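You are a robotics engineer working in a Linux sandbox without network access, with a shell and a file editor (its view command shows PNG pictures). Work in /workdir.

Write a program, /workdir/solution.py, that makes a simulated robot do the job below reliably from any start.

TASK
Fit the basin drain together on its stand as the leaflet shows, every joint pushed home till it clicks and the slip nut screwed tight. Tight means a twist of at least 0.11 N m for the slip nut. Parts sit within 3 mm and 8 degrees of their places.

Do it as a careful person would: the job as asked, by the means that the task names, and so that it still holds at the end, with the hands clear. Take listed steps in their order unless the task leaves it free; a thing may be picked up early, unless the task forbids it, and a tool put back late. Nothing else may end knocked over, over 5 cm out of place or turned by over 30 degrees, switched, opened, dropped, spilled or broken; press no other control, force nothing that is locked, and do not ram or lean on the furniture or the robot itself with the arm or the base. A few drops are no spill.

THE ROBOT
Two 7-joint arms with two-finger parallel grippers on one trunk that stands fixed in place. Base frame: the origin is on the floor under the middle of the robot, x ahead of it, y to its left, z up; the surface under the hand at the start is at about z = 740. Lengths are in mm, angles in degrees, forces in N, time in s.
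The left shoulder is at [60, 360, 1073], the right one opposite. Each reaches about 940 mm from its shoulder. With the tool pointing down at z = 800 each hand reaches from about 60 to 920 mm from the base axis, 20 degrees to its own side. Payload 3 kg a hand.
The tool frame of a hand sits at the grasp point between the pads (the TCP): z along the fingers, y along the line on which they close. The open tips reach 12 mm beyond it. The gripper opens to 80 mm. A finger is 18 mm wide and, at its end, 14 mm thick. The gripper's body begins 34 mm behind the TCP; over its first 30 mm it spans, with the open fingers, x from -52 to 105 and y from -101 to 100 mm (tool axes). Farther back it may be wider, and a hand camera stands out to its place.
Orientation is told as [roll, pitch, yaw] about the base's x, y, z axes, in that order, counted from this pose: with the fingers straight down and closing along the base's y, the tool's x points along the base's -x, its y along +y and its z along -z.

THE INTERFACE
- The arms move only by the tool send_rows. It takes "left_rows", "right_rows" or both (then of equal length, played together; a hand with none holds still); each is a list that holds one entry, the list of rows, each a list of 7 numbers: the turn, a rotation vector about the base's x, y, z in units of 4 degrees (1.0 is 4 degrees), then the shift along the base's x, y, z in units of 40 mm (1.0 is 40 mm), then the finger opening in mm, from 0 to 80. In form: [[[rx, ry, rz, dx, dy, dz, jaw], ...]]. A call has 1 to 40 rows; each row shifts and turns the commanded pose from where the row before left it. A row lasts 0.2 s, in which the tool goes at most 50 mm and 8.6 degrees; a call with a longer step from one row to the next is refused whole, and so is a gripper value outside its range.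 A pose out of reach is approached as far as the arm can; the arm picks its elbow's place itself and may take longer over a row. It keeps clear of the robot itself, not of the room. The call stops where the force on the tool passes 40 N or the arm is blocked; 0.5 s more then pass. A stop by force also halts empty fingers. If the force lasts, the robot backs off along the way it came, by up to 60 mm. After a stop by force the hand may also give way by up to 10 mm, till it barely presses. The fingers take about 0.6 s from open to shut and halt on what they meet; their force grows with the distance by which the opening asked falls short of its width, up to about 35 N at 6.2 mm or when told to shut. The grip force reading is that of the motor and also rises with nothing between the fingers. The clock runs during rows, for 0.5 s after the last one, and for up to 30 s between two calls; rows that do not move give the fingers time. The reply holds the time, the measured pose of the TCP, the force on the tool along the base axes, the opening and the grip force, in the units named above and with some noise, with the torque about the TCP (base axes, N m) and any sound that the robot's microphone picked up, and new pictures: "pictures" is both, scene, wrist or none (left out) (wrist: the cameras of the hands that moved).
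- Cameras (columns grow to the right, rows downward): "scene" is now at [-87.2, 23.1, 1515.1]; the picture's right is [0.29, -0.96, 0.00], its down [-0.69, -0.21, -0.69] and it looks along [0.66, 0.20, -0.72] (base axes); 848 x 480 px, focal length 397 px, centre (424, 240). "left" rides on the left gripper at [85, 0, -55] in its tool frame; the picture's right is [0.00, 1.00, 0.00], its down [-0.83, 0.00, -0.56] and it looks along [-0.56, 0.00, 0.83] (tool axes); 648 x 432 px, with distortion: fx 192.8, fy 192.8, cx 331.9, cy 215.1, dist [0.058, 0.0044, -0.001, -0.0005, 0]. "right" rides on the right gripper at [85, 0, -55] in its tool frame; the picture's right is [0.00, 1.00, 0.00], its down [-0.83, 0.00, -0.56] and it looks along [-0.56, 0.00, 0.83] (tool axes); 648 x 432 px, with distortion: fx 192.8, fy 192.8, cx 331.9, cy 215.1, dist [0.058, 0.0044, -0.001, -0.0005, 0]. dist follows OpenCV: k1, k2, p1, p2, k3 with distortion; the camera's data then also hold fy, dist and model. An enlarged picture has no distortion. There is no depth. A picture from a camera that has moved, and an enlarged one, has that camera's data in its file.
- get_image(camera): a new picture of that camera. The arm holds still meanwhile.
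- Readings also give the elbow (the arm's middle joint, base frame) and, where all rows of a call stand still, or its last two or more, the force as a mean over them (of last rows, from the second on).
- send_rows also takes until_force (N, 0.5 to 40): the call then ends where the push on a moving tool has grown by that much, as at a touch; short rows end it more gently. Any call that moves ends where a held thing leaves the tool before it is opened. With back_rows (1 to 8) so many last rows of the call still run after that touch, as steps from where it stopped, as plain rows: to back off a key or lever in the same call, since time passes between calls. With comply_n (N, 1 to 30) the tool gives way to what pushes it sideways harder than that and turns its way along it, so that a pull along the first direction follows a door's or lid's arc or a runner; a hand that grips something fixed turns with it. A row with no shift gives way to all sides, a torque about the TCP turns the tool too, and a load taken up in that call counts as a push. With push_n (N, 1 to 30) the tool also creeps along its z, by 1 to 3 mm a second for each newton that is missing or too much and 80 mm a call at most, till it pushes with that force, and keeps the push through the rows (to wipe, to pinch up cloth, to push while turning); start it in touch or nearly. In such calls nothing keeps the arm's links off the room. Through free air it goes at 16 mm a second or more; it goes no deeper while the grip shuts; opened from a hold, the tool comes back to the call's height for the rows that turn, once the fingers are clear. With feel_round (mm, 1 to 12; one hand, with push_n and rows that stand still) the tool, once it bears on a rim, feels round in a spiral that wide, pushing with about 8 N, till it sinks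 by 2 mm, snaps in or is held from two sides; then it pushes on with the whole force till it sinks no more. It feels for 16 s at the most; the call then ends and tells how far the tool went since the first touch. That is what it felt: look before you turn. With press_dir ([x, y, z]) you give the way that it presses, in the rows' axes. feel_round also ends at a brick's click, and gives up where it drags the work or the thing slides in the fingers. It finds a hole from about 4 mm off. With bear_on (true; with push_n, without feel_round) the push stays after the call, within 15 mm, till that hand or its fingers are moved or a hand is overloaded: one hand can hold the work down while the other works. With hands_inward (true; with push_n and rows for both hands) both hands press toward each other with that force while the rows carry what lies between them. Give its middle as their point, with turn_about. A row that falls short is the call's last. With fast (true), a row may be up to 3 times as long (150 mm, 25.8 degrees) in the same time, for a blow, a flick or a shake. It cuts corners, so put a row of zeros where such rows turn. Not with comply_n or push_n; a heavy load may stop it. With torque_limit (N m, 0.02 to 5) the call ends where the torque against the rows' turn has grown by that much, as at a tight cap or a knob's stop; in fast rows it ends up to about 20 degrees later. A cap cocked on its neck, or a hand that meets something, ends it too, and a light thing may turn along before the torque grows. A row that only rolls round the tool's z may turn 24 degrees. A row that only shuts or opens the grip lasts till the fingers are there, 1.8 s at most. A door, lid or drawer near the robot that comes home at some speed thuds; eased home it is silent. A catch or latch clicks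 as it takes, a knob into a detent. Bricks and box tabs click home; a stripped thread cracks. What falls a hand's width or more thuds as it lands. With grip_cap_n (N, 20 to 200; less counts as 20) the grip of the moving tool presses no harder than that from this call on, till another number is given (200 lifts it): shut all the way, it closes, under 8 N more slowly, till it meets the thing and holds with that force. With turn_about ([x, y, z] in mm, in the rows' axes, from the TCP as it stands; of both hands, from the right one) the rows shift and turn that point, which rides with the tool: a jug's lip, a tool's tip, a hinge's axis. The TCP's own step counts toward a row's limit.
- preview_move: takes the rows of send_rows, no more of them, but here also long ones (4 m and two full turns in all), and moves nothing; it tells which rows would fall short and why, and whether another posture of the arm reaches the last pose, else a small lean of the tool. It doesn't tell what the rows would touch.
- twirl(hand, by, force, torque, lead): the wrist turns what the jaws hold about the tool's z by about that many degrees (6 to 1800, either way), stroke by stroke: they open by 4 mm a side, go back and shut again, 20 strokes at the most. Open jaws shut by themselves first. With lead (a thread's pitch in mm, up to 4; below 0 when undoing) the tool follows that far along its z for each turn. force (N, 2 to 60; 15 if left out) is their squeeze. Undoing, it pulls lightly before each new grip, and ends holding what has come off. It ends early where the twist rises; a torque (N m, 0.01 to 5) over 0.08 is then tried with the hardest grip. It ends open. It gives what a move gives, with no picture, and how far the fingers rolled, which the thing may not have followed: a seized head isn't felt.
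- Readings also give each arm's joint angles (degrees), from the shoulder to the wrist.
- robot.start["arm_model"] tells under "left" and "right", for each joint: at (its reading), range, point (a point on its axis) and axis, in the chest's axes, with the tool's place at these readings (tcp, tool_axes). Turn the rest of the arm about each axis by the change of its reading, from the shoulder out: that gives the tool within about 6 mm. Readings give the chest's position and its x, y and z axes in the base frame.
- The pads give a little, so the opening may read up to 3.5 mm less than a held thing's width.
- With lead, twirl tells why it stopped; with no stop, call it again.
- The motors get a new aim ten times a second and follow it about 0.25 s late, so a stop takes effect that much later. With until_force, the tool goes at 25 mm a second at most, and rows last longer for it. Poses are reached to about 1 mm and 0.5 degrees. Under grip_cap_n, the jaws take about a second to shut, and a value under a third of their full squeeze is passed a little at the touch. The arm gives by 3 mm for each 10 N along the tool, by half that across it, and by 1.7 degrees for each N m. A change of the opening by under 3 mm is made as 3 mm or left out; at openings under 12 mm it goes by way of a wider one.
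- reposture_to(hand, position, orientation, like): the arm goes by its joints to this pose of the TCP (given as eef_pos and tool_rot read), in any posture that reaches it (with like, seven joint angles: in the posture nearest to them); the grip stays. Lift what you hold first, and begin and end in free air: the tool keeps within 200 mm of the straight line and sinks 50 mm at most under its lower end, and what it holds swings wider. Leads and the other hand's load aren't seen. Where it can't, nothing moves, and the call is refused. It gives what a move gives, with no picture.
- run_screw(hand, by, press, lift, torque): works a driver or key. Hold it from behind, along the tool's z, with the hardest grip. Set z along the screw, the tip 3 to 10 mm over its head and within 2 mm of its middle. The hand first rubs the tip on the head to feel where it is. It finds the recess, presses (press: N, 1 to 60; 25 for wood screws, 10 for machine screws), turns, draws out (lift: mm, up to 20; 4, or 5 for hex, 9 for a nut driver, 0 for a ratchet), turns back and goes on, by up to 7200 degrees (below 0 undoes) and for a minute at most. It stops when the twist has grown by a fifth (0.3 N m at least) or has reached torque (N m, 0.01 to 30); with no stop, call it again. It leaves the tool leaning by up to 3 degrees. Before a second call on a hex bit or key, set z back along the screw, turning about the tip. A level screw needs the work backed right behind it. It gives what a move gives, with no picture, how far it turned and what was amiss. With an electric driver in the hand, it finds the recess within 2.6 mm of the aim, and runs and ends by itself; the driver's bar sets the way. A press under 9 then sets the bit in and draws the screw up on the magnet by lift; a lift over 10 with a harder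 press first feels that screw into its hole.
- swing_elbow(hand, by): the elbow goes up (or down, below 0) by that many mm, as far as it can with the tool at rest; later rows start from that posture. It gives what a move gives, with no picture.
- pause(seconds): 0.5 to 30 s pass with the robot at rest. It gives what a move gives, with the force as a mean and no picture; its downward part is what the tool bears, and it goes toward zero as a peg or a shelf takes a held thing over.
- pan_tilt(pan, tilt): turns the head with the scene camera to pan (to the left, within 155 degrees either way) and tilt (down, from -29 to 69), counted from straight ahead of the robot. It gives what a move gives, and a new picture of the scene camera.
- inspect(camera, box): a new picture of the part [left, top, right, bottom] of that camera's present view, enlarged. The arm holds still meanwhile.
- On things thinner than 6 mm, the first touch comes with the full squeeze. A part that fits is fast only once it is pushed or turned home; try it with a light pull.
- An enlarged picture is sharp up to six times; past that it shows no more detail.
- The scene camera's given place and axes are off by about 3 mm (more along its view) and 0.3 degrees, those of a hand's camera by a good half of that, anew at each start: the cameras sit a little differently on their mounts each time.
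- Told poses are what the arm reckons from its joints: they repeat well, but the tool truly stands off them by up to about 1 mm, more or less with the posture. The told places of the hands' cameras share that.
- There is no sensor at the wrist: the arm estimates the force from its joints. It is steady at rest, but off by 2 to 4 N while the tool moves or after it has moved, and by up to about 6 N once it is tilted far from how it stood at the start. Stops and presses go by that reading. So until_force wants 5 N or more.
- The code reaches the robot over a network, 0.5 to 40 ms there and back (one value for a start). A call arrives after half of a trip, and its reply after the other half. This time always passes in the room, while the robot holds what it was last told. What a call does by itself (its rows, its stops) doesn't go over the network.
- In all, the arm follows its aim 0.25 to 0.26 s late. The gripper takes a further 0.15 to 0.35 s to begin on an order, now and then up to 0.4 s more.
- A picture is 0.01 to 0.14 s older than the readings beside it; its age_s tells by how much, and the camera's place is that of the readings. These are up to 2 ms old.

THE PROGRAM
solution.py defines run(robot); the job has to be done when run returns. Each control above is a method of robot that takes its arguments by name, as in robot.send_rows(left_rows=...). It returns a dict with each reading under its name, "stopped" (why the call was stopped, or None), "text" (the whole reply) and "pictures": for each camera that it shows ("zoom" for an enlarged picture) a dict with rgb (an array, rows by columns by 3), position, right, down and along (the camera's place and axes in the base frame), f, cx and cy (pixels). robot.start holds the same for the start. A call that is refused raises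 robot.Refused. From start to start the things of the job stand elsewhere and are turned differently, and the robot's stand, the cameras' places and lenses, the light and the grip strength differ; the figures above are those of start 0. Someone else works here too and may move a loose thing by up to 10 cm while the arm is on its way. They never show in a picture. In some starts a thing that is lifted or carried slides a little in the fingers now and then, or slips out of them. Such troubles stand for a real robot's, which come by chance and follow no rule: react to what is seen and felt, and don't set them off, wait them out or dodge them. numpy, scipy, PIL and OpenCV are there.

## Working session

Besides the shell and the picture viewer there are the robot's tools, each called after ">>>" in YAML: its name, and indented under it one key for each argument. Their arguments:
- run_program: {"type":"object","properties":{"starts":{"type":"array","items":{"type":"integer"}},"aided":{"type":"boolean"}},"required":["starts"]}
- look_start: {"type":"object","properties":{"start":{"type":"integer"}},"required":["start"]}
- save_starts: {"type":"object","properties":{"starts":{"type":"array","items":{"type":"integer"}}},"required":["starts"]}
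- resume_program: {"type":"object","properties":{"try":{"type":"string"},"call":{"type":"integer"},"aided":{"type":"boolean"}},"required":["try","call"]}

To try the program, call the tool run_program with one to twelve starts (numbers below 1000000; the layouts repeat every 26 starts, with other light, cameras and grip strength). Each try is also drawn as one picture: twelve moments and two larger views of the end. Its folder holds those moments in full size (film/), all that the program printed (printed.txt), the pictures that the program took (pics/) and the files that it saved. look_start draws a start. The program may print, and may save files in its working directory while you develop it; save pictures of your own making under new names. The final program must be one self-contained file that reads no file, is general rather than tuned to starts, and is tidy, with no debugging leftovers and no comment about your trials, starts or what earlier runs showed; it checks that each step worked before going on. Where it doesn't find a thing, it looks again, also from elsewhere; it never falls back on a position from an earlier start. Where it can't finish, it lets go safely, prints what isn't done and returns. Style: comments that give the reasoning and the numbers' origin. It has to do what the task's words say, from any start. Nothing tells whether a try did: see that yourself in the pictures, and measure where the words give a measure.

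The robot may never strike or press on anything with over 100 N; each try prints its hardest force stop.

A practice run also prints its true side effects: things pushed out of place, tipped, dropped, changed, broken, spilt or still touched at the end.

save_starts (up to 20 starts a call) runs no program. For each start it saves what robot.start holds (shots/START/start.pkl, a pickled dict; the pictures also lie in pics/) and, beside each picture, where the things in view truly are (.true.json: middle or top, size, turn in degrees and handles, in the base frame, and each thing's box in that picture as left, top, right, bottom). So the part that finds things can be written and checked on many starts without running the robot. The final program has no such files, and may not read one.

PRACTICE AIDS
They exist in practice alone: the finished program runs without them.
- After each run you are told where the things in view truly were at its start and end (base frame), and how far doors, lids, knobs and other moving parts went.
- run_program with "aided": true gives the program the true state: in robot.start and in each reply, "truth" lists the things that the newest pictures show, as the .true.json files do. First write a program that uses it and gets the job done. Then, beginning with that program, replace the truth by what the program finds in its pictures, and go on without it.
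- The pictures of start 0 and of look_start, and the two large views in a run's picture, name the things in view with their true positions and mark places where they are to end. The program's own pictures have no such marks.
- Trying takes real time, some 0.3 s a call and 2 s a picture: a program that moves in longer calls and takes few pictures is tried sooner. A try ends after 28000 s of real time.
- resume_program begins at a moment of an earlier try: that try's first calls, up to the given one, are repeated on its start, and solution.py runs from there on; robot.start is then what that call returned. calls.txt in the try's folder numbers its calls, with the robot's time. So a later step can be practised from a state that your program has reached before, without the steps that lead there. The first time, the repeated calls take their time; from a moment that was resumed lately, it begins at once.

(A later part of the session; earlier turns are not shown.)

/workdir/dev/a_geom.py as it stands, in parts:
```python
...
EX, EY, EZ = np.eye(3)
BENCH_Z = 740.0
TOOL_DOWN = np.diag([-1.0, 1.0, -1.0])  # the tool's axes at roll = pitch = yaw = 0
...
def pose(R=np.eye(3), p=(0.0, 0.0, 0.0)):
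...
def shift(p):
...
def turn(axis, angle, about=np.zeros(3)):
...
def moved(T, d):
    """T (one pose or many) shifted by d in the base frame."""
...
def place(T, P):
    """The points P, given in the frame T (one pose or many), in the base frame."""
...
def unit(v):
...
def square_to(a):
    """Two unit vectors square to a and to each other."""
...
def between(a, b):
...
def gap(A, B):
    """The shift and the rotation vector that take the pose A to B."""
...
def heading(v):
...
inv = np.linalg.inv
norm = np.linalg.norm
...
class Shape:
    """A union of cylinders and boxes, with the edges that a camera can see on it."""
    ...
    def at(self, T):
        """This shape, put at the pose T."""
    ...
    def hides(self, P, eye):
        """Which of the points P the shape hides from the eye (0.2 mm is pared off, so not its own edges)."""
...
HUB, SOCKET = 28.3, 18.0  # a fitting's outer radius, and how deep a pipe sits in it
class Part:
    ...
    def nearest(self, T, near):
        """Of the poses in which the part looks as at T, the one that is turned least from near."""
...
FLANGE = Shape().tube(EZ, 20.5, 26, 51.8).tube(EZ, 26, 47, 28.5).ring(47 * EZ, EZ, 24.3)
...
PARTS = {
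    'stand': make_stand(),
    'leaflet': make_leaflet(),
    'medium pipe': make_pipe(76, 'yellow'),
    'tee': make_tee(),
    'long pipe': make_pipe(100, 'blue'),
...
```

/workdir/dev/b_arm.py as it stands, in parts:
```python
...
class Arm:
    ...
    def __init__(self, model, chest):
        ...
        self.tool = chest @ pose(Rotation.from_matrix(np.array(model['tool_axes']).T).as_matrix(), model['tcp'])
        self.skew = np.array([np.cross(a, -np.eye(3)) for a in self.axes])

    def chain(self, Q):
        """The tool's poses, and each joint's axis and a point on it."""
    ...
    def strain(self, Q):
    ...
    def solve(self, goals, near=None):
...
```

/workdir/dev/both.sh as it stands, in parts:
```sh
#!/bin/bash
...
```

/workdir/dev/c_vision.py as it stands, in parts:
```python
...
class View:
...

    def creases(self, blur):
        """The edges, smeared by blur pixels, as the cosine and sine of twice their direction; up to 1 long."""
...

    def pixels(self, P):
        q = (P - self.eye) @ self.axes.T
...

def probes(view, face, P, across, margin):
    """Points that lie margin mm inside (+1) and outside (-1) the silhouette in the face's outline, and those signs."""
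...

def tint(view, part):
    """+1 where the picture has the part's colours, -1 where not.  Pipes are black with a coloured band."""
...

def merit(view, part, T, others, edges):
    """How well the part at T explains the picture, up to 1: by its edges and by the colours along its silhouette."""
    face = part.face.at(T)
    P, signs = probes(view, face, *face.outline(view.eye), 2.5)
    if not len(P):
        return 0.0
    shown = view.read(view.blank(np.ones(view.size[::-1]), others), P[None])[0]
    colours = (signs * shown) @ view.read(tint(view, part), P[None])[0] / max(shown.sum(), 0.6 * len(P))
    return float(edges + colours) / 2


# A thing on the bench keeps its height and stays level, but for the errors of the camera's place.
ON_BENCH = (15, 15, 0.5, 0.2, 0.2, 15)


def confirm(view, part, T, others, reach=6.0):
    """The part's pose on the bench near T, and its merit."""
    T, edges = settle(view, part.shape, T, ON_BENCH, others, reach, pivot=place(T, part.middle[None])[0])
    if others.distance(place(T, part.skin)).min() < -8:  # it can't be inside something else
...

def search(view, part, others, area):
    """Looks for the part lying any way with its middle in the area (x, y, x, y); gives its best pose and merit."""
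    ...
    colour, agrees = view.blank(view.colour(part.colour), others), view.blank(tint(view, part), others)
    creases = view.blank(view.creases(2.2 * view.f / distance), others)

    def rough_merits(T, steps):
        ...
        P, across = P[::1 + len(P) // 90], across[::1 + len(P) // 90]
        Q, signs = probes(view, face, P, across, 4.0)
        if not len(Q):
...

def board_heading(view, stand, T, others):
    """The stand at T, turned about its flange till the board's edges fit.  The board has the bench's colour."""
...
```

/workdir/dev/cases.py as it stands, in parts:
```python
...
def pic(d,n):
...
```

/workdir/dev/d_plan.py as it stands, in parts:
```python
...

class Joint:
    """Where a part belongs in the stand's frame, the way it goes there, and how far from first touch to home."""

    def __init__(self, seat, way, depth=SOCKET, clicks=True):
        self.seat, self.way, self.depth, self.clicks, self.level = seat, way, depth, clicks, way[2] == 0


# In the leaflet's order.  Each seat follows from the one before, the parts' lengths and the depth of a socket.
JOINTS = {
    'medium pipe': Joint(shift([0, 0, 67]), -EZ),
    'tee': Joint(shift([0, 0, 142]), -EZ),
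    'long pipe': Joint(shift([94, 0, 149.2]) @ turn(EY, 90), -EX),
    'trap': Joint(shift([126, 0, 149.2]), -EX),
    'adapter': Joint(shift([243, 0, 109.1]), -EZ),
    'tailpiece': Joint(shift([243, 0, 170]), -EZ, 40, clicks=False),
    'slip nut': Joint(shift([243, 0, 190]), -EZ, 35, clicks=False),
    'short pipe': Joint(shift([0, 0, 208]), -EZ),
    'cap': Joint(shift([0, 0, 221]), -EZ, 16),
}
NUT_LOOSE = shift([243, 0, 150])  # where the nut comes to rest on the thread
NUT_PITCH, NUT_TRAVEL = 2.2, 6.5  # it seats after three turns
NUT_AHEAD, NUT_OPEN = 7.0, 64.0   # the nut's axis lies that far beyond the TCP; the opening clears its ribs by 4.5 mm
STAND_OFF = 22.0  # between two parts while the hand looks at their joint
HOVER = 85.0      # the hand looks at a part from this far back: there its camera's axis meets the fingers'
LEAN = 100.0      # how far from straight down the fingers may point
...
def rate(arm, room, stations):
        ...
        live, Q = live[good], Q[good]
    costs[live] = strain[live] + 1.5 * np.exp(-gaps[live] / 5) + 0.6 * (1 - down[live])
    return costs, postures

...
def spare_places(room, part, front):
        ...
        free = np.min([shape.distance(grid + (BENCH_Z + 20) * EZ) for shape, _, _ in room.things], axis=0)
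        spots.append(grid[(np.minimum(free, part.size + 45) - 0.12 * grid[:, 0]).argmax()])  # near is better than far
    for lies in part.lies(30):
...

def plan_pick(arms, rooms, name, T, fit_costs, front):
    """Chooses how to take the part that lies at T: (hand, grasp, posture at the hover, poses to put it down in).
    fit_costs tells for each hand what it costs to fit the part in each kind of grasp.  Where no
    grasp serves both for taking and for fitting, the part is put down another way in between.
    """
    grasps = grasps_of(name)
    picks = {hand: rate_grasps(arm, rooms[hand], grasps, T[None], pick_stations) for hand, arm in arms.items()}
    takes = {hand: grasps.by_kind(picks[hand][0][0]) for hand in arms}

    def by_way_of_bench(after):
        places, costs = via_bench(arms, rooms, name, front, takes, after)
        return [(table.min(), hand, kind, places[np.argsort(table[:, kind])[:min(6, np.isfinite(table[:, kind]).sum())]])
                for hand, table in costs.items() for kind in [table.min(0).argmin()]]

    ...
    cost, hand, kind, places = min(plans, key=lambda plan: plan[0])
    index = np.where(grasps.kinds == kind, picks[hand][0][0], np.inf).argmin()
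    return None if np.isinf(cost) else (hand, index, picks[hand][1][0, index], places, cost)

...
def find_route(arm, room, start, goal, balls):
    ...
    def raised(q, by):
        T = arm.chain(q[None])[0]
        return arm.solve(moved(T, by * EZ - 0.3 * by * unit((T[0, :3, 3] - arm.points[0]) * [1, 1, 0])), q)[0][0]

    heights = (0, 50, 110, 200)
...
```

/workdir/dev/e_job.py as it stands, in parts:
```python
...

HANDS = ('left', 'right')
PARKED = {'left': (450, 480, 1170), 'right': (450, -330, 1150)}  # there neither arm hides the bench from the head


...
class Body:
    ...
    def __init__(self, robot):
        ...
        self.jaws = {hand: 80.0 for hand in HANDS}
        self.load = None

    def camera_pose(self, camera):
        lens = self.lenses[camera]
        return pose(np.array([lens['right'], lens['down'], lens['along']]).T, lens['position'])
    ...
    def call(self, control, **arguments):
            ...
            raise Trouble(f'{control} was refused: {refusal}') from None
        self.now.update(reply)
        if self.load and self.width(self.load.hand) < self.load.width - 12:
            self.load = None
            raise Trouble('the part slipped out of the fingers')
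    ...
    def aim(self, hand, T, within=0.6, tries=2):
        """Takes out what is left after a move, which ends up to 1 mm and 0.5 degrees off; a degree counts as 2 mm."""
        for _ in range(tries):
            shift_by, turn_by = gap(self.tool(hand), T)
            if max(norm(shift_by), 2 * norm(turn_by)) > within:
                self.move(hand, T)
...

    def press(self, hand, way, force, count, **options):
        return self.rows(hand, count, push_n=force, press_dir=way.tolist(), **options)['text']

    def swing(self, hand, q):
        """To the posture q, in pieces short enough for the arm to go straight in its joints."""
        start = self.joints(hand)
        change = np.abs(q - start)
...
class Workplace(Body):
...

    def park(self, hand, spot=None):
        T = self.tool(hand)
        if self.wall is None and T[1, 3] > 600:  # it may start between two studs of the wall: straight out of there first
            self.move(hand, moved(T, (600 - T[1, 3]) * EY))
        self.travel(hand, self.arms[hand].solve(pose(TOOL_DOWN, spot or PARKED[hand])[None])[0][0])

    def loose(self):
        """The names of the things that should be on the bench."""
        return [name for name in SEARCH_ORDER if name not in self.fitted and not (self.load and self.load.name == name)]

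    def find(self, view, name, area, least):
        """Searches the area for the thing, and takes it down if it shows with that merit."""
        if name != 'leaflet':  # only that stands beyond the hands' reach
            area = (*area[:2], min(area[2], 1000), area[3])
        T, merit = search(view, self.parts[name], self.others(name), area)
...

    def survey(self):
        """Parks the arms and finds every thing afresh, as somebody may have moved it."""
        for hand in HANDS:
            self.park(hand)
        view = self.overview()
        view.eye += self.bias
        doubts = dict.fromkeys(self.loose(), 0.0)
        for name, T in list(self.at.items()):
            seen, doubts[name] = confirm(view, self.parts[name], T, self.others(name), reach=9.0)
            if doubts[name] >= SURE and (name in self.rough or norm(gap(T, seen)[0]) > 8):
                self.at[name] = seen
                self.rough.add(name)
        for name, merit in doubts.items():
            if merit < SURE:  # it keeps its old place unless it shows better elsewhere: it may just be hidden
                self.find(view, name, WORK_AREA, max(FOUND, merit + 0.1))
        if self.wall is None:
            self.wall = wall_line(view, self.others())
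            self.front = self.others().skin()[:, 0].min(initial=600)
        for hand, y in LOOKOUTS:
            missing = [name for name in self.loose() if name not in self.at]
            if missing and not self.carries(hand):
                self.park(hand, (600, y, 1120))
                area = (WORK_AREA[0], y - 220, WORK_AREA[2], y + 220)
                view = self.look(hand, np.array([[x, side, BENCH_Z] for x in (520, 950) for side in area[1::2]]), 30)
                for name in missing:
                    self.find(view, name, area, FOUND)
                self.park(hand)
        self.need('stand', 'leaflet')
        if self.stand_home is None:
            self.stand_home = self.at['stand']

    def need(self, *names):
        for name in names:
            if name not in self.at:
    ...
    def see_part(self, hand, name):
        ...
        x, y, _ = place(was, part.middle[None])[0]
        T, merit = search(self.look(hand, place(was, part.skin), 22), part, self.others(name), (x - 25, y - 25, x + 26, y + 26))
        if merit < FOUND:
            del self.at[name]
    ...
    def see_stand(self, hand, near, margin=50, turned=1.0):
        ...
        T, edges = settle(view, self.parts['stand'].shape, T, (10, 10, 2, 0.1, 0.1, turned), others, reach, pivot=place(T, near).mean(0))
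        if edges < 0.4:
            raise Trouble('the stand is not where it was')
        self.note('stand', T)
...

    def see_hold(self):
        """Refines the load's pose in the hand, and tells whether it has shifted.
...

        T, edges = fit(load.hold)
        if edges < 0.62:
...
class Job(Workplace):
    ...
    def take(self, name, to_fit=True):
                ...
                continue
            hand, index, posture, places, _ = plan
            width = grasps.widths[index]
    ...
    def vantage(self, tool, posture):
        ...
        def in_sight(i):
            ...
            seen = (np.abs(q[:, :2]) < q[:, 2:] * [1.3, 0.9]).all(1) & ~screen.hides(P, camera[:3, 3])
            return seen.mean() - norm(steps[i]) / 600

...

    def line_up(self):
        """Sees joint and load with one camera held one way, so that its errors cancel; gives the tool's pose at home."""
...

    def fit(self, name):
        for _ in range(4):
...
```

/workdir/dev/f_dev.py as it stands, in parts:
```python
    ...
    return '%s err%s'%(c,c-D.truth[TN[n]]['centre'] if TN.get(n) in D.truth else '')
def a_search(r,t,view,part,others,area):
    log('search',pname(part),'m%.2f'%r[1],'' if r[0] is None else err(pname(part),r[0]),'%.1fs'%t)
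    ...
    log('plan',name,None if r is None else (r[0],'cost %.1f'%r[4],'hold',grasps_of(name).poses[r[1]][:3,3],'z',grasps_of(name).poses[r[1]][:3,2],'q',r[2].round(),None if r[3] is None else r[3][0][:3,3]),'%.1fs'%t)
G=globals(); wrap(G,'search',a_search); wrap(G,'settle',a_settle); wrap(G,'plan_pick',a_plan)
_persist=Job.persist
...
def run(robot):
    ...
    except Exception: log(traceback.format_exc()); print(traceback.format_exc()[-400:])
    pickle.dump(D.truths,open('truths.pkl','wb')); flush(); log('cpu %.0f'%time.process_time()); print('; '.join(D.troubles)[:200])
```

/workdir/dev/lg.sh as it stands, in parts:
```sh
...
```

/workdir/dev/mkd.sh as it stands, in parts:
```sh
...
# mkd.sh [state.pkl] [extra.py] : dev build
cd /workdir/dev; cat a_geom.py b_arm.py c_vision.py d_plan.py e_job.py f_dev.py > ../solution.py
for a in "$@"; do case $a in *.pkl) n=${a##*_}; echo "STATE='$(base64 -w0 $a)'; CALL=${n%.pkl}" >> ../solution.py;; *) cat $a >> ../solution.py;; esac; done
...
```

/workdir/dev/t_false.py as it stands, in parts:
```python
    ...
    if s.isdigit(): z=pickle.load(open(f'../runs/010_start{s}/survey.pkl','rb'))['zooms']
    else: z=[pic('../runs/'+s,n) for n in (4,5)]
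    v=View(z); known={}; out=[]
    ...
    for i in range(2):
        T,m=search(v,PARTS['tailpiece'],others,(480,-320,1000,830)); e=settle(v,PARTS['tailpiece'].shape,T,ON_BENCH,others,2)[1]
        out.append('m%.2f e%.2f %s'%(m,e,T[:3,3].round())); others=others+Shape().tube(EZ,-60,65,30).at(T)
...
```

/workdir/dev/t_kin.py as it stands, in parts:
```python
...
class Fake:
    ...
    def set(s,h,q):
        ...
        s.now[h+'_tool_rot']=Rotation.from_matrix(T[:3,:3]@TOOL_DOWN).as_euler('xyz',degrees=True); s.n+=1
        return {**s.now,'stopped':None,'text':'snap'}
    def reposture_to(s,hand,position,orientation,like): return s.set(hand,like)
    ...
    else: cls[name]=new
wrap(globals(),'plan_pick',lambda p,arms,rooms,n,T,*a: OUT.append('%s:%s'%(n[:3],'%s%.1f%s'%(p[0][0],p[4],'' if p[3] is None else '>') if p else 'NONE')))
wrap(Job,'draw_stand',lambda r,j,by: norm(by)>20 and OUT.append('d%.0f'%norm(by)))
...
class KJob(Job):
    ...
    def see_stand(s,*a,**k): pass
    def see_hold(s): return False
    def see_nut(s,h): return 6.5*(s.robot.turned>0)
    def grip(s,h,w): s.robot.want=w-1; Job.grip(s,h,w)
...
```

```bash
cd /workdir/dev; cat > d1.py <<'E'
from lib import *
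from cases import pic
ims=[]
for s in sys.argv[1:]:
    if s.isdigit(): d=pickle.load(open(f'../runs/010_start{s}/survey.pkl','rb')); z=d['zooms']; tr={t['name']:t for t in d['start']['truth']}
    else:
        ns=[int(l.split()[0]) for l in open('../runs/'+s+'/calls.txt') if 'inspect' in l][:2]; z=[pic('../runs/'+s,n) for n in ns]; tr=pickle.load(open('../runs/'+s+'/truths.pkl','rb'))[ns[1]]
    v=View(z); u=v.pixels(np.array(tr['chrome tailpiece']['centre'])).astype(int); im=rgb_of(v)
    c=np.s_[max(u[1]-90,0):max(u[1]-90,0)+180,u[0]-60:u[0]+60]
    ims.append(np.vstack([im[c],cv2.cvtColor((255*v.colour('chrome')[c]).astype(np.uint8),8),cv2.cvtColor((255*np.linalg.norm(v.creases(0.5)[c],axis=2)*2).clip(0,255).astype(np.uint8),8)]))
cv2.imwrite('/tmp/m.png',cv2.resize(np.hstack(ims),None,fx=1.5,fy=1.5))
E
python3 d1.py 0 1 11 13 21 25 023_start37 023_start40 023_start30
```

```text
(no output)
```

View /tmp/m.png

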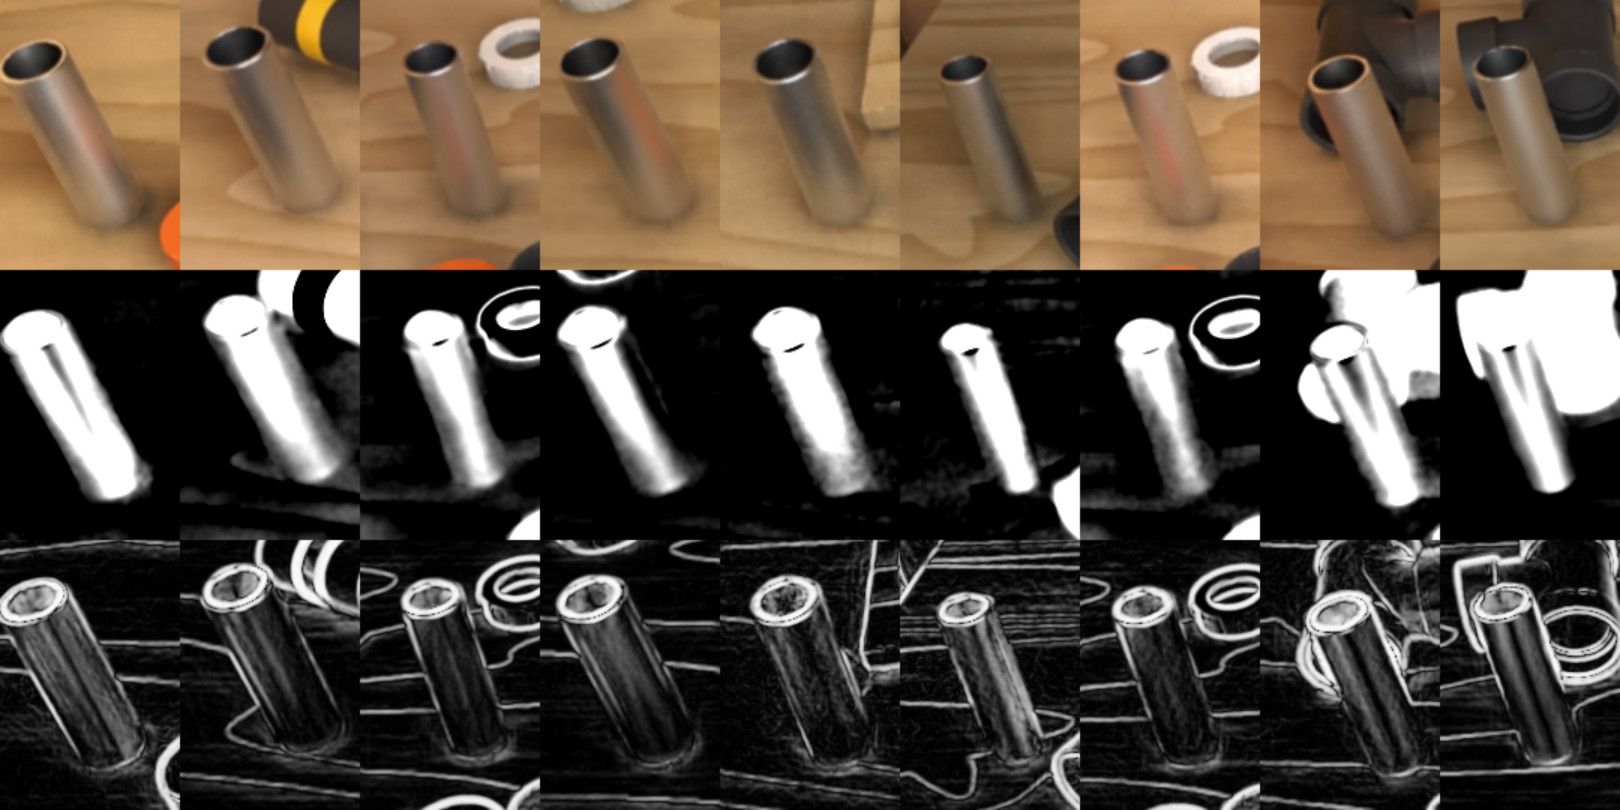

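```bash
cd /workdir/dev; python3 - <<'E'
s=open('c_vision.py').read()
s=s.replace("creases = view.blank(view.creases(2.2 * view.f / distance), others)","creases = view.blank(view.creases(2.2 * view.f / distance), Shape())")
a=s.index("def probes("); b=s.index("def tint(")
s=s[:a]+'''def probes(view, face, P, across):
    """Points that lie 4 mm inside (+1) and outside (-1) the silhouette in the face's outline, and those signs."""
    pairs = np.stack([P - 4 * across, P + 4 * across])
    inside = face.hides(2 * pairs.reshape(-1, 3) - view.eye, view.eye).reshape(2, -1)
    rim = inside[0] != inside[1]
    return pairs[:, rim].reshape(-1, 3), np.where(inside[:, rim].ravel(), 1.0, -1.0)


'''+s[b:]
s=s.replace("probes(view, face, P, across, 4.0)","probes(view, face, P, across)")
a=s.index("def merit("); b=s.index("# A thing on the bench keeps")
s=s[:a]+'''def merit(view, part, T, others, edges):
    """How well the part at T explains the picture, up to 1: by its edges and by the colours along its silhouette.

    Up to 40 % of it may be hidden without loss.
    """
    face = part.face.at(T)
    outline = face.outline(view.eye)
    P, signs = probes(view, face, *outline)
    if not len(P):
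        return 0.0
    # Colours count where nothing else shows, both inside and outside.
    shown = view.read(view.blank(np.ones(view.size[::-1]), others), P.reshape(2, -1, 3)).min(0)
    agrees = (view.read(tint(view, part), P.reshape(2, -1, 3)) * signs.reshape(2, -1)).mean(0)
    in_sight = len(view.outline(face, others)[0]) / len(outline[0])
    return float(edges * min(in_sight / 0.6, 1) + shown @ agrees / max(shown.sum(), 0.6 * len(shown))) / 2


'''+s[b:]
open('c_vision.py','w').write(s)
s=open('t_false.py').read()
s=s.replace("z=[pic('../runs/'+s,n) for n in (4,5)]","z=[pic('../runs/'+s,n) for n in [int(l.split()[0]) for l in open('../runs/'+s+'/calls.txt') if 'inspect' in l][:2]]")
s=s.replace("830)); e=","830)); T=np.eye(4) if T is None else T; e=")
open('t_false.py','w').write(s)
E
./both.sh t_false.py 0 1 3 11 13 15 16 18 21 23 24 25 023_start30 023_start36 023_start37 023_start40 023_start49 023_start27
```

```text
0 m0.74 e0.65 [611. 577. 795.] | m0.00 e0.00 [0. 0. 0.]
1 m0.53 e0.51 [597. 524. 795.] | m0.26 e0.18 [967. 114. 795.]
3 m0.55 e0.52 [871. 177. 795.] | m0.00 e0.00 [0. 0. 0.]
11 m0.55 e0.46 [767. 438. 795.] | m0.12 e0.58 [841. -97. 756.]
13 m0.46 e0.42 [601. 523. 795.] | m0.00 e0.00 [830. -55. 756.]
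15 m0.79 e0.68 [765. 446. 795.] | m0.12 e0.20 [677.  64. 756.]
16 m0.71 e0.68 [893. 615. 795.] | m0.21 e0.33 [734. 645. 756.]
18 m0.65 e0.56 [824. 539. 795.] | m0.00 e0.00 [0. 0. 0.]
21 m0.53 e0.45 [590. 405. 795.] | m0.13 e0.19 [983. -30. 756.]
023_start27 m0.48 e0.51 [591. 519. 795.] | m0.27 e0.19 [961. 114. 795.]
023_start30 m0.46 e0.64 [765. 450. 795.] | m0.00 e0.00 [0. 0. 0.]
023_start36 m0.71 e0.59 [772. 471. 795.] | m0.15 e0.29 [649. 639. 756.]
023_start37 m0.51 e0.46 [761. 441. 795.] | m0.12 e0.60 [833. -93. 756.]
023_start40 m0.48 e0.61 [687. 494. 795.] | m0.22 e0.21 [992. -14. 756.]
023_start49 m0.59 e0.57 [659. 530. 795.] | m0.00 e0.00 [0. 0. 0.]
23 m0.68 e0.56 [665. 542. 795.] | m0.00 e0.00 [0. 0. 0.]
24 m0.55 e0.60 [575. 457. 795.] | m0.01 e0.56 [ 740. -105.  756.]
25 m0.53 e0.42 [888. 565. 795.] | m0.17 e0.29 [672. 170. 756.]
```

```bash
cd /workdir/dev; cp e_job.py e_job.old; python3 - <<'E'
s=open('c_vision.py').read()
a=s.index("    def creases(self, blur):"); b=s.index("    def pixels(self, P):")
s=s[:a]+'''    def creases(self, p):
        """The edges, smeared by 2 mm at the point p, as the cosine and sine of twice their direction; up to 1 long."""
        blur = 2.2 / self.grain(p)
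        dx, dy = (cv2.Sobel(self.tones, cv2.CV_32F, *order, scale=0.25) * TONE_WEIGHTS for order in ((1, 0), (0, 1)))
        xx, yy, xy = (dx * dx).sum(2), (dy * dy).sum(2), (dx * dy).sum(2)
        pairs = blur * cv2.GaussianBlur(np.dstack([xx - yy, 2 * xy]) / (xx + yy + FAINT ** 2)[..., None], (0, 0), blur)
        return self.blank(pairs / np.maximum(norm(pairs, axis=2, keepdims=True), 1), Shape())

    def along_creases(self, creases, P, across, steps):
        """How well an outline runs along the creases, when shifted by each of the steps."""
        u, v = unit(self.pixels(P + across) - self.pixels(P)).T
        return (self.read(creases, P + steps[:, None]) * np.stack([u * u - v * v, 2 * u * v], 1)).sum(2).mean(1)

'''+s[b:]
a=s.index("def search("); b=s.index("def board_heading(")
s=s[:a]+'''def search(view, part, others, area, expected=None):
    """Looks for the part lying any way with its middle in the area (x, y, x, y); gives its best pose and merit.

    It is favoured to lie as expected, since the tee looks much the same upside down.
    """
    grid = np.mgrid[area[0]:area[2]:5.0, area[1]:area[3]:5.0, 0:1].reshape(3, -1).T
    centre = grid.mean(0) + (BENCH_Z + 25) * EZ
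    colour, agrees = view.blank(view.colour(part.colour), others), view.blank(tint(view, part), others)
    creases = view.creases(centre)

    def favour(T):
        return 0.1 if expected is not None and norm(gap(part.nearest(T, expected), expected)[1]) < 20 else 0.0

    def rough_merits(T, steps):
        """For the part at T shifted by each of the steps; some 80 points of its outline do for that."""
        face = part.face.at(T)
        P, across = face.outline(view.eye)
        P, across = P[::1 + len(P) // 90], across[::1 + len(P) // 90]
        Q, signs = probes(view, face, P, across)
        colours = view.read(agrees, Q + steps[:, None]) @ signs / len(Q) if len(Q) else 0.0
        return (view.along_creases(creases, P, across, steps) + colours) / 2

    patch = np.mgrid[-20:21:10.0, -20:21:10.0, 0:1].reshape(3, -1).T
    guesses = []
    for lies in part.lies(float(np.clip(900 / part.size, 4, 15))):  # no point moves by over 16 mm in a step
        if part is PARTS['leaflet']:  # it faces the robot
            lies = lies[lies[:, 0, 0] > 0.6]
        spots = grid
        if len(grid) > 500 and part.colour != 'chrome':  # only where its colour shows; but chrome mirrors the wood
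            spots = grid[view.read(colour, (grid + place(lies[0], part.middle[None]))[None] + patch[:, None]).mean(0) > 0.12]
        # The outline changes slowly with the place, so one serves for a tile a quarter of the distance wide.
        tiles = np.floor(spots[:, :2] / (norm(centre - view.eye) / 4)) @ [1, 1000]
        for tile in np.unique(tiles):
            here = spots[tiles == tile]
            for T in lies:
                scores = rough_merits(moved(T, here.mean(0)), here - here.mean(0))
                guesses.append((scores.max() + favour(T), moved(T, here[scores.argmax()])))
    guesses.sort(key=lambda guess: -guess[0])
    likely = [T for score, T in guesses[:10] if score > 0.6 * guesses[0][0] > 0] + ([] if expected is None else [expected])
    if part.face is FLANGE:
        likely = [board_heading(view, part, T, others) for T in likely]
    return max((confirm(view, part, T, others) for T in likely), key=lambda found: found[1] + favour(found[0]), default=(None, 0.0))


'''+s[b:]
open('c_vision.py','w').write(s)

s=open('d_plan.py').read()
a=s.index("class Joint:"); b=s.index("NUT_LOOSE =")
s=s[:a]+'''class Joint:
    """A part's seat in the stand's frame, the way it goes there, onto what, and how far it is from first touch to home."""

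    def __init__(self, seat, way, onto, depth=SOCKET, clicks=True):
        self.seat, self.way, self.onto, self.depth, self.clicks, self.level = seat, way, onto, depth, clicks, way[2] == 0

    def mouth(self, part):
        """The point of the joint's axis at which the part's leading end first touches."""
        return self.seat[:3, 3] + self.way * ((part.skin @ self.seat[:3, :3].T @ self.way).max() - self.depth)


# In the leaflet's order.  Each seat follows from the one before, the parts' lengths and the depth of a socket.
JOINTS = {
    'medium pipe': Joint(shift([0, 0, 67]), -EZ, 'stand'),
    'tee': Joint(shift([0, 0, 142]), -EZ, 'medium pipe'),
    'long pipe': Joint(shift([94, 0, 149.2]) @ turn(EY, 90), -EX, 'tee'),
    'trap': Joint(shift([126, 0, 149.2]), -EX, 'long pipe'),
    'adapter': Joint(shift([243, 0, 109.1]), -EZ, 'trap'),
    'tailpiece': Joint(shift([243, 0, 170]), -EZ, 'adapter', 40, clicks=False),
    'slip nut': Joint(shift([243, 0, 190]), -EZ, 'tailpiece', 22, clicks=False),  # from there it falls onto the thread
    'short pipe': Joint(shift([0, 0, 208]), -EZ, 'tee'),
    'cap': Joint(shift([0, 0, 221]), -EZ, 'short pipe', 16),
}
'''+s[b:]
s=s.replace("np.minimum(free, part.size + 45) - 0.12 * grid[:, 0]","np.minimum(free, part.size + 80) - 0.12 * grid[:, 0]")
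s=s.replace("def plan_pick(arms, rooms, name, T, fit_costs, front):","def plan_pick(arms, rooms, name, T, fit_costs, front, whim):")
s=s.replace("""    grasp serves both for taking and for fitting, the part is put down another way in between.
    \"\"\"
    grasps = grasps_of(name)
    picks = {hand: rate_grasps(arm, rooms[hand], grasps, T[None], pick_stations) for hand, arm in arms.items()}
    takes = {hand: grasps.by_kind(picks[hand][0][0]) for hand in arms}
""","""    grasp serves both for taking and for fitting, the part is put down another way in between.
    whim: a cost to add for each grasp.
    \"\"\"
    grasps = grasps_of(name)
    picks, postures = {}, {}
    for hand, arm in arms.items():
        (costs,), (postures[hand],) = rate_grasps(arm, rooms[hand], grasps, T[None], pick_stations)
        picks[hand] = costs + whim
    takes = {hand: grasps.by_kind(picks[hand]) for hand in arms}
""")
s=s.replace("""    index = np.where(grasps.kinds == kind, picks[hand][0][0], np.inf).argmin()
    return None if np.isinf(cost) else (hand, index, picks[hand][1][0, index], places, cost)""","""    index = np.where(grasps.kinds == kind, picks[hand], np.inf).argmin()
    return None if np.isinf(cost) else (hand, index, postures[hand][index], places)""")
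s=s.replace("""        T = arm.chain(q[None])[0]
        return arm.solve(moved(T, by * EZ - 0.3 * by * unit((T[0, :3, 3] - arm.points[0]) * [1, 1, 0])), q)[0][0]
""","""        \"\"\"A hand that is far out also has to come nearer for that.\"\"\"
        T = arm.chain(q[None])[0]
        out = (T[0, :3, 3] - arm.points[0]) * [1, 1, 0]
        return arm.solve(moved(T, by * (EZ - 0.3 * ramp(norm(out), 600, 720) * unit(out))), q)[0][0]
""")
open('d_plan.py','w').write(s)
E
python3 t_part.py | grep -v " tee prior . search m0.[01]" | awk '$0!~/start40/' ; grep -n "nut" ../runs/023_start30/log.txt | grep -v "^[0-9]*:settle" | head -5; W=200 ./lg.sh "===== slip" ../runs/023_start30 | grep -A3 "force': 6" | head -5
```

```text
12 start27 134 trap prior 2 search m0.74 e3.1 0.7s | confirm m0.74 e3.1
14 start27 193 adapter prior 3 search m0.84 e4.2 0.4s | confirm m0.84 e4.3
16 start27 248 slip nut prior 4 search m0.88 e4.1 0.2s | confirm m0.89 e4.1
17 start27 392 short pipe prior 6 search m0.86 e3.6 0.1s | confirm m0.88 e4.0
19 start30 43 tee prior 5 search m0.76 e3.4 1.0s | confirm m0.76 e3.3
22 start30 114 long pipe prior 3 search m0.86 e3.4 0.2s | confirm m0.87 e3.5
26 start30 236 tailpiece prior 1 search m0.53 e2.1 0.1s | confirm m0.53 e2.1
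84 start49 67 long pipe prior 1 search m0.84 e3.2 0.2s | confirm m0.84 e3.6
85 start49 109 trap prior 7 search m0.79 e3.6 1.0s | confirm m0.79 e3.6
13:search slip nut m0.85 [626.7 400.8 747.9] err[ 0.7  2.8 -0.1] 0.7s
277:===== slip nut call 252 cpu 53
281:plan slip nut ('left', 'cost 0.2', 'hold', array([-0., -0., 18.]), 'z', array([ 0.,  0., -1.]), 'q', array([ -4.,  24.,   0., 124.,   0.,  33.,  56.]), None) 0.2s
285:search slip nut m0.87 [625.7 400.1 747.6] err[-0.3  2.1 -0.4] 0.3s
314:TROUBLE 284 the slip nut is not on its thread
  273 send l t463 {'until_force': 6} [750.8  36.3 969.7] [  0.3  -0.3 -73.3] F [-2.  -0.7  0. ] w51.7 ['stopped in row 13 (left hand): FORCE'] slip [750, 36, 979] y11.0 t0 | stan [744, 177, 763] y-88.
  274 send l t482 {'push_n': 8, 'feel_round': 5} [750.9  28.7 928.9] [  0.3   0.5 -72.7] F [-2.1  0.9  7.1] w51.7 ['the left tool went since the first touch: [0.7, -7.6, -2.2]', 'heard: pop, pop'] sli
  275 send l t484  [750.7  28.6 929.1] [  0.2   0.6 -72.7] F [-1.1  0.4 -1.4] w67.6  
  276 send l t485  [750.6  28.7 974.3] [  0.2   0.6 -72.7] F [-1.8  0.7  0.4] w67.6  
```

```bash
cd /workdir/dev; python3 - <<'E'
s=open('d_plan.py').read()
s=s.replace("def plan_pick(arms, rooms, name, T, fit_costs, front, whim):","def plan_pick(arms, rooms, name, T, fit_costs, front):")
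s=s.replace("""    whim: a cost to add for each grasp.
""","")
s=s.replace("""        (costs,), (postures[hand],) = rate_grasps(arm, rooms[hand], grasps, T[None], pick_stations)
        picks[hand] = costs + whim
""","""        (picks[hand],), (postures[hand],) = rate_grasps(arm, rooms[hand], grasps, T[None], pick_stations)
""")
s=s.replace("""    costs[live] = strain[live] + 1.5 * np.exp(-gaps[live] / 5) + 0.6 * (1 - down[live])
""","""    whims = (stations[0][0][:, :3, :3] * arm.whim).sum((1, 2))
    costs[live] = (strain + 1.5 * np.exp(-gaps.clip(0) / 5) + 0.6 * (1 - down) + whims)[live]
""")
open('d_plan.py','w').write(s)
s=open('b_arm.py').read()
s=s.replace("""        self.skew = np.array([np.cross(a, -np.eye(3)) for a in self.axes])
""","""        self.skew = np.array([np.cross(a, -np.eye(3)) for a in self.axes])
        self.whim = np.zeros((3, 3))  # a cost on the tool's axes, changed so as not to fail the same way again
""")
open('b_arm.py','w').write(s)

s=open('e_job.py').read()
s=s.replace("""        self.load = None

    def camera_pose""","""        self.load = None
        self.heard = ''  # the sounds since this was last emptied

    def camera_pose""")
s=s.replace("""        self.now.update(reply)
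""","""        self.now.update(reply)
        self.heard += ''.join(line for line in reply['text'].splitlines() if line.startswith('heard'))
""")
a=s.index("    def press(self"); b=s.index("    def swing(self")
s=s[:a]+'''    def press(self, hand, way, force, count, **options):
        """An arm that presses down also thrusts outward, by 0.4 of the force; leaning the way inward takes that out."""
        outward = unit((self.tool(hand)[:3, 3] - self.arms[hand].points[0]) * [1, 1, 0])
        self.rows(hand, count, push_n=force, press_dir=unit(way + LEAN_IN * way[2] * outward).tolist(), **options)

'''+s[b:]
s=s.replace("HANDS = ('left', 'right')\n","HANDS = ('left', 'right')\nLEAN_IN = 0.2\n")
a=s.index("    def park(self"); b=s.index("    def loose(self")
s=s[:a]+'''    def park(self, hand, spot=None):
        """Takes the arm out of the head's view; but a load stays low over the bench, in case it should slip."""
        T = self.tool(hand)
        if self.wall is None and T[1, 3] > 600:  # it may start between two studs of the wall: straight out of there first
            self.move(hand, moved(T, (600 - T[1, 3]) * EY))
        if not self.carries(hand):
            return self.travel(hand, self.arms[hand].solve(pose(TOOL_DOWN, spot or PARKED[hand])[None])[0][0])
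        side = self.wall - 190 if hand == 'left' else -210
        tools = np.array([pose(R, (self.front + x, side, z)) for R in (T[:3, :3], TOOL_DOWN) for x in (120, 170) for z in range(860, 1100, 40)])
        costs, postures = rate(self.arms[hand], self.room(hand, slack=-15), [(tools, self.hand_balls(hand))])
        if np.isfinite(costs).any():
            self.travel(hand, postures[(costs + tools[:, 2, 3] / 100).argmin()])

'''+s[b:]
a=s.index("    def loose(self"); b=s.index("    def find(self")
s=s[:a]+s[b:]
a=s.index("    def survey(self"); b=s.index("    def need(self")
s=s[:a]+'''    def survey(self):
        """Parks the arms and finds every thing afresh, as somebody may have moved it; with a load, only the stand."""
        for hand in HANDS:
            self.park(hand)
        view = self.overview()
        view.eye += self.bias
        names = ['stand'] if self.load else [name for name in SEARCH_ORDER if name not in self.fitted]
        merits = dict.fromkeys(names, 0.0)
        for name in filter(self.at.__contains__, names):
            seen, merits[name] = confirm(view, self.parts[name], self.at[name], self.others(name), reach=9.0)
            if merits[name] >= SURE and (name in self.rough or norm(gap(self.at[name], seen)[0]) > 8):
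                self.at[name] = seen
                self.rough.add(name)
        for name, merit in merits.items():
            if merit < SURE:  # it keeps its old place unless it shows better elsewhere: it may just be hidden
                self.find(view, name, WORK_AREA, max(FOUND, merit + 0.1))
        if self.wall is None:
            self.wall = wall_line(view, self.others())
            self.front = self.others().skin()[:, 0].min(initial=600)
        for hand, y in LOOKOUTS:
            missing = [name for name in names if name not in self.at]
            if missing and not self.carries(hand):
                self.park(hand, (600, y, 1120))
                area = (WORK_AREA[0], y - 220, WORK_AREA[2], y + 220)
                view = self.look(hand, np.array([[x, side, BENCH_Z] for x in (520, 950) for side in area[1::2]]), 30)
                for name in missing:
                    self.find(view, name, area, FOUND)
                self.park(hand)
        self.need('stand', 'leaflet')
        if self.stand_home is None:
            self.stand_home = self.at['stand']

'''+s[b:]
s=s.replace("""        T, merit = search(self.look(hand, place(was, part.skin), 22), part, self.others(name), (x - 25, y - 25, x + 26, y + 26))
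""","""        view = self.look(hand, place(was, part.skin), 22)
        T, merit = search(view, part, self.others(name), (x - 25, y - 25, x + 26, y + 26), expected=was)
""")
a=s.index("        T, edges = fit(load.hold)"); b=s.index("        if edges < 0.4:\n            raise Trouble(f'the {load.name} is not in")
s=s[:a]+'''        creases, guesses = view.creases(tool[:3, 3]), []
        slides = np.mgrid[-24:25:3.0, 0:1, -24:25:3.0].reshape(3, -1).T
        for angle in range(-60, 61, 4):
            hold = turn(EY, angle) @ load.hold
            P, across = view.outline(load.part.shape.at(tool @ hold), Shape())
            if len(P):
                scores = view.along_creases(creases, P[::2], across[::2], slides @ tool[:3, :3].T)
                guesses.append((scores.max(), moved(hold, slides[scores.argmax()])))
        guesses.sort(key=lambda guess: -guess[0])
        T, edges = fit(load.hold)
        slipped = max((fit(hold) for _, hold in guesses[:4]), key=lambda result: result[1], default=(T, 0.0))
        if slipped[1] > edges + 0.06:
            T, edges = slipped
'''+s[b:]
s=s.replace("""    def see_hold(self):""","""    def see_joint(self, hand, name):
        \"\"\"Where the part has to go, going by what it is fitted onto: the parts sit up to 2 degrees askew in each other.\"\"\"
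        joint = JOINTS[name]
        if name == 'tee':  # it stays as it is turned, and half a degree is 2 mm at the trap's far end
            self.see_stand(hand, PARTS['stand'].shape.skin(), 10)
        view = self.see_stand(hand, place(joint.seat, PARTS[name].skin), turned=0.01 if name == 'tee' else 1.0)
        stand = self.at['stand']
        if joint.onto == 'stand':
            return stand @ joint.seat
        mouth, was = place(stand, joint.mouth(PARTS[name])[None]), stand @ self.fitted[joint.onto]
        others = self.others('stand') + self.assembly(joint.onto).at(stand) + PARTS[name].shape.at(self.carried())
        T = settle(view, PARTS[joint.onto].shape, was, (1.2, 1.2, 1.2, 1.5, 1.5, 1.5), others, 3.0, pivot=mouth[0])[0]
        return moved(stand @ joint.seat, (place(T @ inv(was), mouth) - mouth)[0])

    def see_hold(self):""")
s=s.replace("hand, index, posture, places, _ = plan","hand, index, posture, places = plan")
s=s.replace("return seen.mean() - norm(steps[i]) / 600","return seen.mean() - (norm(steps[i]) + 3 * steps[i] @ self.arms[hand].whim[0]) / 600")
a=s.index("    def line_up(self"); b=s.index("    def fit(self, name)")
s=s[:a]+'''    def line_up(self, way):
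        """Sees joint and load with one camera held one way, so that its errors cancel; gives the tool's pose at home."""
        load, joint = self.load, JOINTS[self.load.name]
        seat = self.see_joint(load.hand, load.name)

        def home():
            return load.part.nearest(seat, self.carried()) @ inv(load.hold)

        for _ in range(3):
            self.move(load.hand, moved(home(), -(joint.depth + STAND_OFF) * way), pace=12)
            if not self.see_hold():
                return home()
        raise Trouble(f'the {load.name} does not keep still in the fingers')

    def dip(self, hand, home, way, depth):
        """Feels for the way in by light touches, which drag nothing sideways; tells whether it was found.

        A joint takes a part that is up to 0.9 mm off.  The spots lie 1.1 mm apart, like a sunflower's seeds.
        """
        across = np.array(square_to(way))
        for k in range(24):
            aim = moved(home, 0.62 * np.sqrt(k) * np.array([np.cos(2.4 * k), np.sin(2.4 * k)]) @ across)
            self.move(hand, moved(aim, -(depth + 4) * way), pace=5)
            self.aim(hand, moved(aim, -(depth + 4) * way), 0.8 if k else 0.5)
            self.move(hand, moved(aim, 2 * way), pace=0.8, until_force=6)  # faster, and the lag would add 10 N
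            if gap(self.tool(hand), home)[0] @ way < depth - 5:
                return True
        return False

    def push_home(self):
        load, hand, joint = self.load, self.load.hand, JOINTS[self.load.name]
        way = self.at['stand'][:3, :3] @ joint.way
        home = self.line_up(way)

        def short_by():
            return gap(self.tool(hand), home)[0] @ way

        self.retreats[hand], self.heard = self.tool(hand), ''
        if not self.dip(hand, home, way, joint.depth):
            raise Trouble(f'the {load.name} found no way in')
        self.retreats[hand] = moved(self.tool(hand), (short_by() - joint.depth - STAND_OFF) * way)
        for _ in range(5) if load.name == 'tee' and 'snap' not in self.heard else ():
            astray = gap(self.tool(hand), home)[1][2]
            if abs(astray) > 0.2:
                self.move(hand, turn(EZ, astray, self.carried()[:3, 3]) @ self.tool(hand))
        if joint.clicks:
            for force in (18, 30, 30):  # a joint takes up to 25 N, and friction some more
                if 'snap' not in self.heard:
                    self.press(hand, way, force, 8)
            self.press(hand, way, 1, 8)  # else the arm would spring forward when the fingers open
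        elif short_by() > 3:
            self.move(hand, moved(self.tool(hand), (short_by() + 2) * way), pace=1, until_force=10)
        if not ('snap' in self.heard if joint.clicks else short_by() < joint.depth / 2):
            raise Trouble(f'the {load.name} did not go home')
        self.attach(load.name, NUT_LOOSE if load.name == 'slip nut' else joint.seat)
        self.let_go(hand)
        if joint.level:
            self.park(hand)
            self.draw_stand(gap(self.at['stand'], self.stand_home)[0])
            self.let_go('left')

'''+s[b:]
s=s.replace("""        for _ in range(tries):
            try:
                self.back_away()""","""        chance = np.random.default_rng(0)
        for failures in range(tries):
            for arm in self.arms.values():  # one failure may be bad luck; after two, other grasps and views are tried
                arm.whim = chance.normal(0, 0.35, (3, 3)) * (failures > 1)
            try:
                self.back_away()""")
open('e_job.py','w').write(s)

s=open('f_dev.py').read()
a=s.index("def a_search("); b=s.index("G=globals()")
s=s[:a]+'''def a_search(r,t,view,part,others,area,expected=None):
    log('search',pname(part),'v%03d m%.2f'%(D.n,r[1]),'' if r[0] is None else err(pname(part),r[0]),'%.1fs'%t)
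    mark(view,part.shape.at(r[0] if r[0] is not None else np.eye(4)),others)
D.fits=[]
def a_settle(r,t,view,shape,T,play,others,*a,**k):
    if play is not ON_BENCH:
        n=next((n for n,p in PARTS.items() if p.shape is shape),'stand'); d,w=gap(T,r[0])
        if play[1]==2: D.fits.append((view,r)); return
        log('settle',n,'v%03d e%.2f'%(D.n,r[1]),'moved',d,w,err(n,r[0]),'yaw%.1f'%heading(r[0][:3,0])); mark(view,shape.at(r[0]),others,(0,255,0) if n=='stand' else (0,255,255))
_hold=Workplace.see_hold
def see_hold(self):
    was=self.load.hold; D.fits=[]
    try: return _hold(self)
    finally:
        if self.load and D.fits:
            log('hold',self.load.name,'v%03d'%D.n,' '.join('%.2f'%r[1] for v,r in D.fits),'moved',*gap(was,self.load.hold),err(self.load.name,self.carried())); mark(D.fits[0][0],self.load.part.shape.at(self.carried()),Shape(),(255,0,255))
Workplace.see_hold=see_hold
def snapshot(self):
    l=self.load
    return dict(n=D.n,at=dict(self.at),fitted=dict(self.fitted),rough=set(self.rough),mounts=self.mounts,load=l and (l.hand,l.name,l.hold,l.width),now={k:v for k,v in self.now.items() if k.startswith(('left','right'))},truth=dict(D.truth))
D.records=[]
def a_look(r,t,self,hand,P,margin):
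    import sys; D.records.append({**snapshot(self),'kind':sys._getframe(2).f_code.co_name,'hand':hand})
wrap(Body,'look',a_look)
def a_dip(r,t,self,hand,home,way,depth):
    D.records.append({**snapshot(self),'kind':'dip','hand':hand,'home':home,'ok':r}); d=gap(home,self.tool(hand))[0]; log('dip',self.load.name,r,'off',d-way*(d@way),'short %.1f'%(-d@way))
wrap(Job,'dip',a_dip)
wrap(Job,'attach',lambda r,t,self,name,seat: self.load and D.records.append({**snapshot(self),'kind':'seated','hand':self.load.hand}))
def a_plan(r,t,arms,rooms,name,T,*a):
    log('plan',name,None if r is None else (r[0],'hold',grasps_of(name).poses[r[1]][:3,3],'z',(T@grasps_of(name).poses[r[1]])[:3,2],'q',r[2].round(),None if r[3] is None else r[3][0][:3,3]),'%.1fs'%t)
'''+s[b:]
s=s.replace("pickle.dump(D.truths,open('truths.pkl','wb'));","pickle.dump(D.records,open('records.pkl','wb')); pickle.dump(D.truths,open('truths.pkl','wb'));")
open('f_dev.py','w').write(s)
s=open('t_kin.py').read()
s=s.replace("'%s%.1f%s'%(p[0][0],p[4],''","'%s%s'%(p[0][0],''").replace("'text':'snap'","'text':'heard: snap'").replace("    def see_hold(s): return False","    def see_hold(s): return False\n    def see_joint(s,h,n): return s.at['stand']@JOINTS[n].seat")
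open('t_kin.py','w').write(s)
E
cat x.py; ./both.sh t_kin.py 1 10 23 4
```

```text
def _run(robot):
    j=Job(robot); D.name='slip nut'; h='left'; j.jaws[h]=64
    c=np.array([728.3,40.6,890.])
    def tool(a,dz): return shift(c-dz*EZ)@turn(EZ,a)@shift([0,0,10])@pose(TOOL_DOWN)@turn(EY,75)@shift([0,0,-6])
    a0=360-7.5*15; arc=60; turned=0
    for k in range(14):
        T=tool(a0,2+turned/150)
        d,w=gap(j.tool(h)@shift(6*EZ),T@shift(6*EZ)); j.rows(h,8,w,d,turn_about=(j.tool(h)[:3,2]*6).tolist())
        j.set_jaws(h,0); m0=j.now[h+'_moment']
        T=j.tool(h); about=T[:3,:3]@[0,0,6]
        r=j.rows(h,12,turn_by=-arc*EZ,turn_about=about.tolist(),torque_limit=0.4)
        done=between(T[:3,1],j.tool(h)[:3,1]); turned+=done
        log('   M',m0,j.now[h+'_moment'],'done %.0f'%done,D.truth['slip nut']['foot_top_z'])
        j.set_jaws(h,64)
    j.look(h,place(shift(c),PARTS['slip nut'].skin),30)
1 med:l tee:l> tee:l lon:r d35 d35 tra:l> tra:r d35 d35 ada:l tai:l sli:l str:l60 sho:l cap:l slid0 240 calls 30s 145MB
4 med:l tee:l> tee:r> tee:l lon:r tra:r ada:l tai:l sli:l str:r60 sho:l cap:l slid0 242 calls 25s 152MB
10 med:l tee:l> tee:l lon:r tra:NONE tra:NONE drag:('right', [-70.0, -0.0, -0.0]) tra:r ada:l tai:l sli:l str:l60 sho:l cap:l slid0 233 calls 34s 150MB
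23 med:l tee:l lon:r tra:r d35 d35 ada:l tai:l sli:l str:r60 sho:l cap:l slid0 212 calls 24s 135MB
```

```bash
cd /workdir/dev; cat > x.py <<'E'
_lg=Job.let_go
def let_go(self,hand):
    global LEAN_IN
    if D.name in('adapter','short pipe'):
        for LEAN_IN in (0,0.1,0.2,0.3):
            log('LEAN',LEAN_IN); self.press(hand,-EZ,26,8); self.press(hand,-EZ,1,8)
        LEAN_IN=0.2
    _lg(self,hand)
Job.let_go=let_go
E
./mkd.sh ../runs/023_start49/state_151.pkl x.py
```

```text
(no output)
```

>>> resume_program:
  try: "023_start49"
  call: 151
  aided: true

```text
start 49: the program ran to its end; ended at 391 s after 45 calls; force stops 0; side effects: none; picture: runs/024_start49/film.png
truly, at the start (base frame, mm): drain stand middle [768.0, 183.0, 763.0], turned -82.0 degrees; chrome tailpiece middle [666.0, 534.0, 795.0], turned -83.0 degrees; medium drain pipe middle [706.0, 636.0, 764.0], turned 107.0 degrees; sanitary tee middle [748.0, 435.0, 795.0], turned -25.0 degrees; long drain pipe middle [589.0, -53.0, 764.0], turned -29.0 degrees; drain trap middle [753.0, -117.0, 769.0], turned 176.0 degrees; trap adapter middle [645.0, 473.0, 763.0], turned -90.0 degrees; slip nut middle [819.0, 540.0, 748.0], turned 41.0 degrees; short drain pipe middle [610.0, 177.0, 764.0], turned -145.0 degrees; test cap middle [615.0, 273.0, 750.0], turned 75.0 degrees
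truly, at the end (base frame, mm): drain stand middle [761.0, 177.0, 763.0], turned -83.0 degrees; chrome tailpiece middle [666.0, 534.0, 795.0], turned -83.0 degrees; medium drain pipe middle [748.0, 278.0, 807.0], turned -82.0 degrees; sanitary tee middle [750.0, 262.0, 882.0], turned -82.0 degrees; long drain pipe middle [760.0, 185.0, 889.0], turned -172.0 degrees; drain trap middle [772.0, 80.0, 839.0], turned -173.0 degrees; trap adapter middle [763.0, 376.0, 769.0], turned 87.0 degrees; slip nut middle [819.0, 540.0, 748.0], turned 41.0 degrees; short drain pipe middle [610.0, 177.0, 764.0], turned -145.0 degrees; test cap middle [615.0, 273.0, 750.0], turned 75.0 degrees
Stopped, as no way to take the adapter.  Not done: fit the adapter; fit the tailpiece; fit the slip nut; tighten the slip nut; fit the short pipe; fit the cap
167 the part slipped out of the fingers; 180 the part slipped out of the fingers; 184 no way to take the adapter; 186 no way to take the adapter; 188 no way to take the adapter; 190 no way to take the
```

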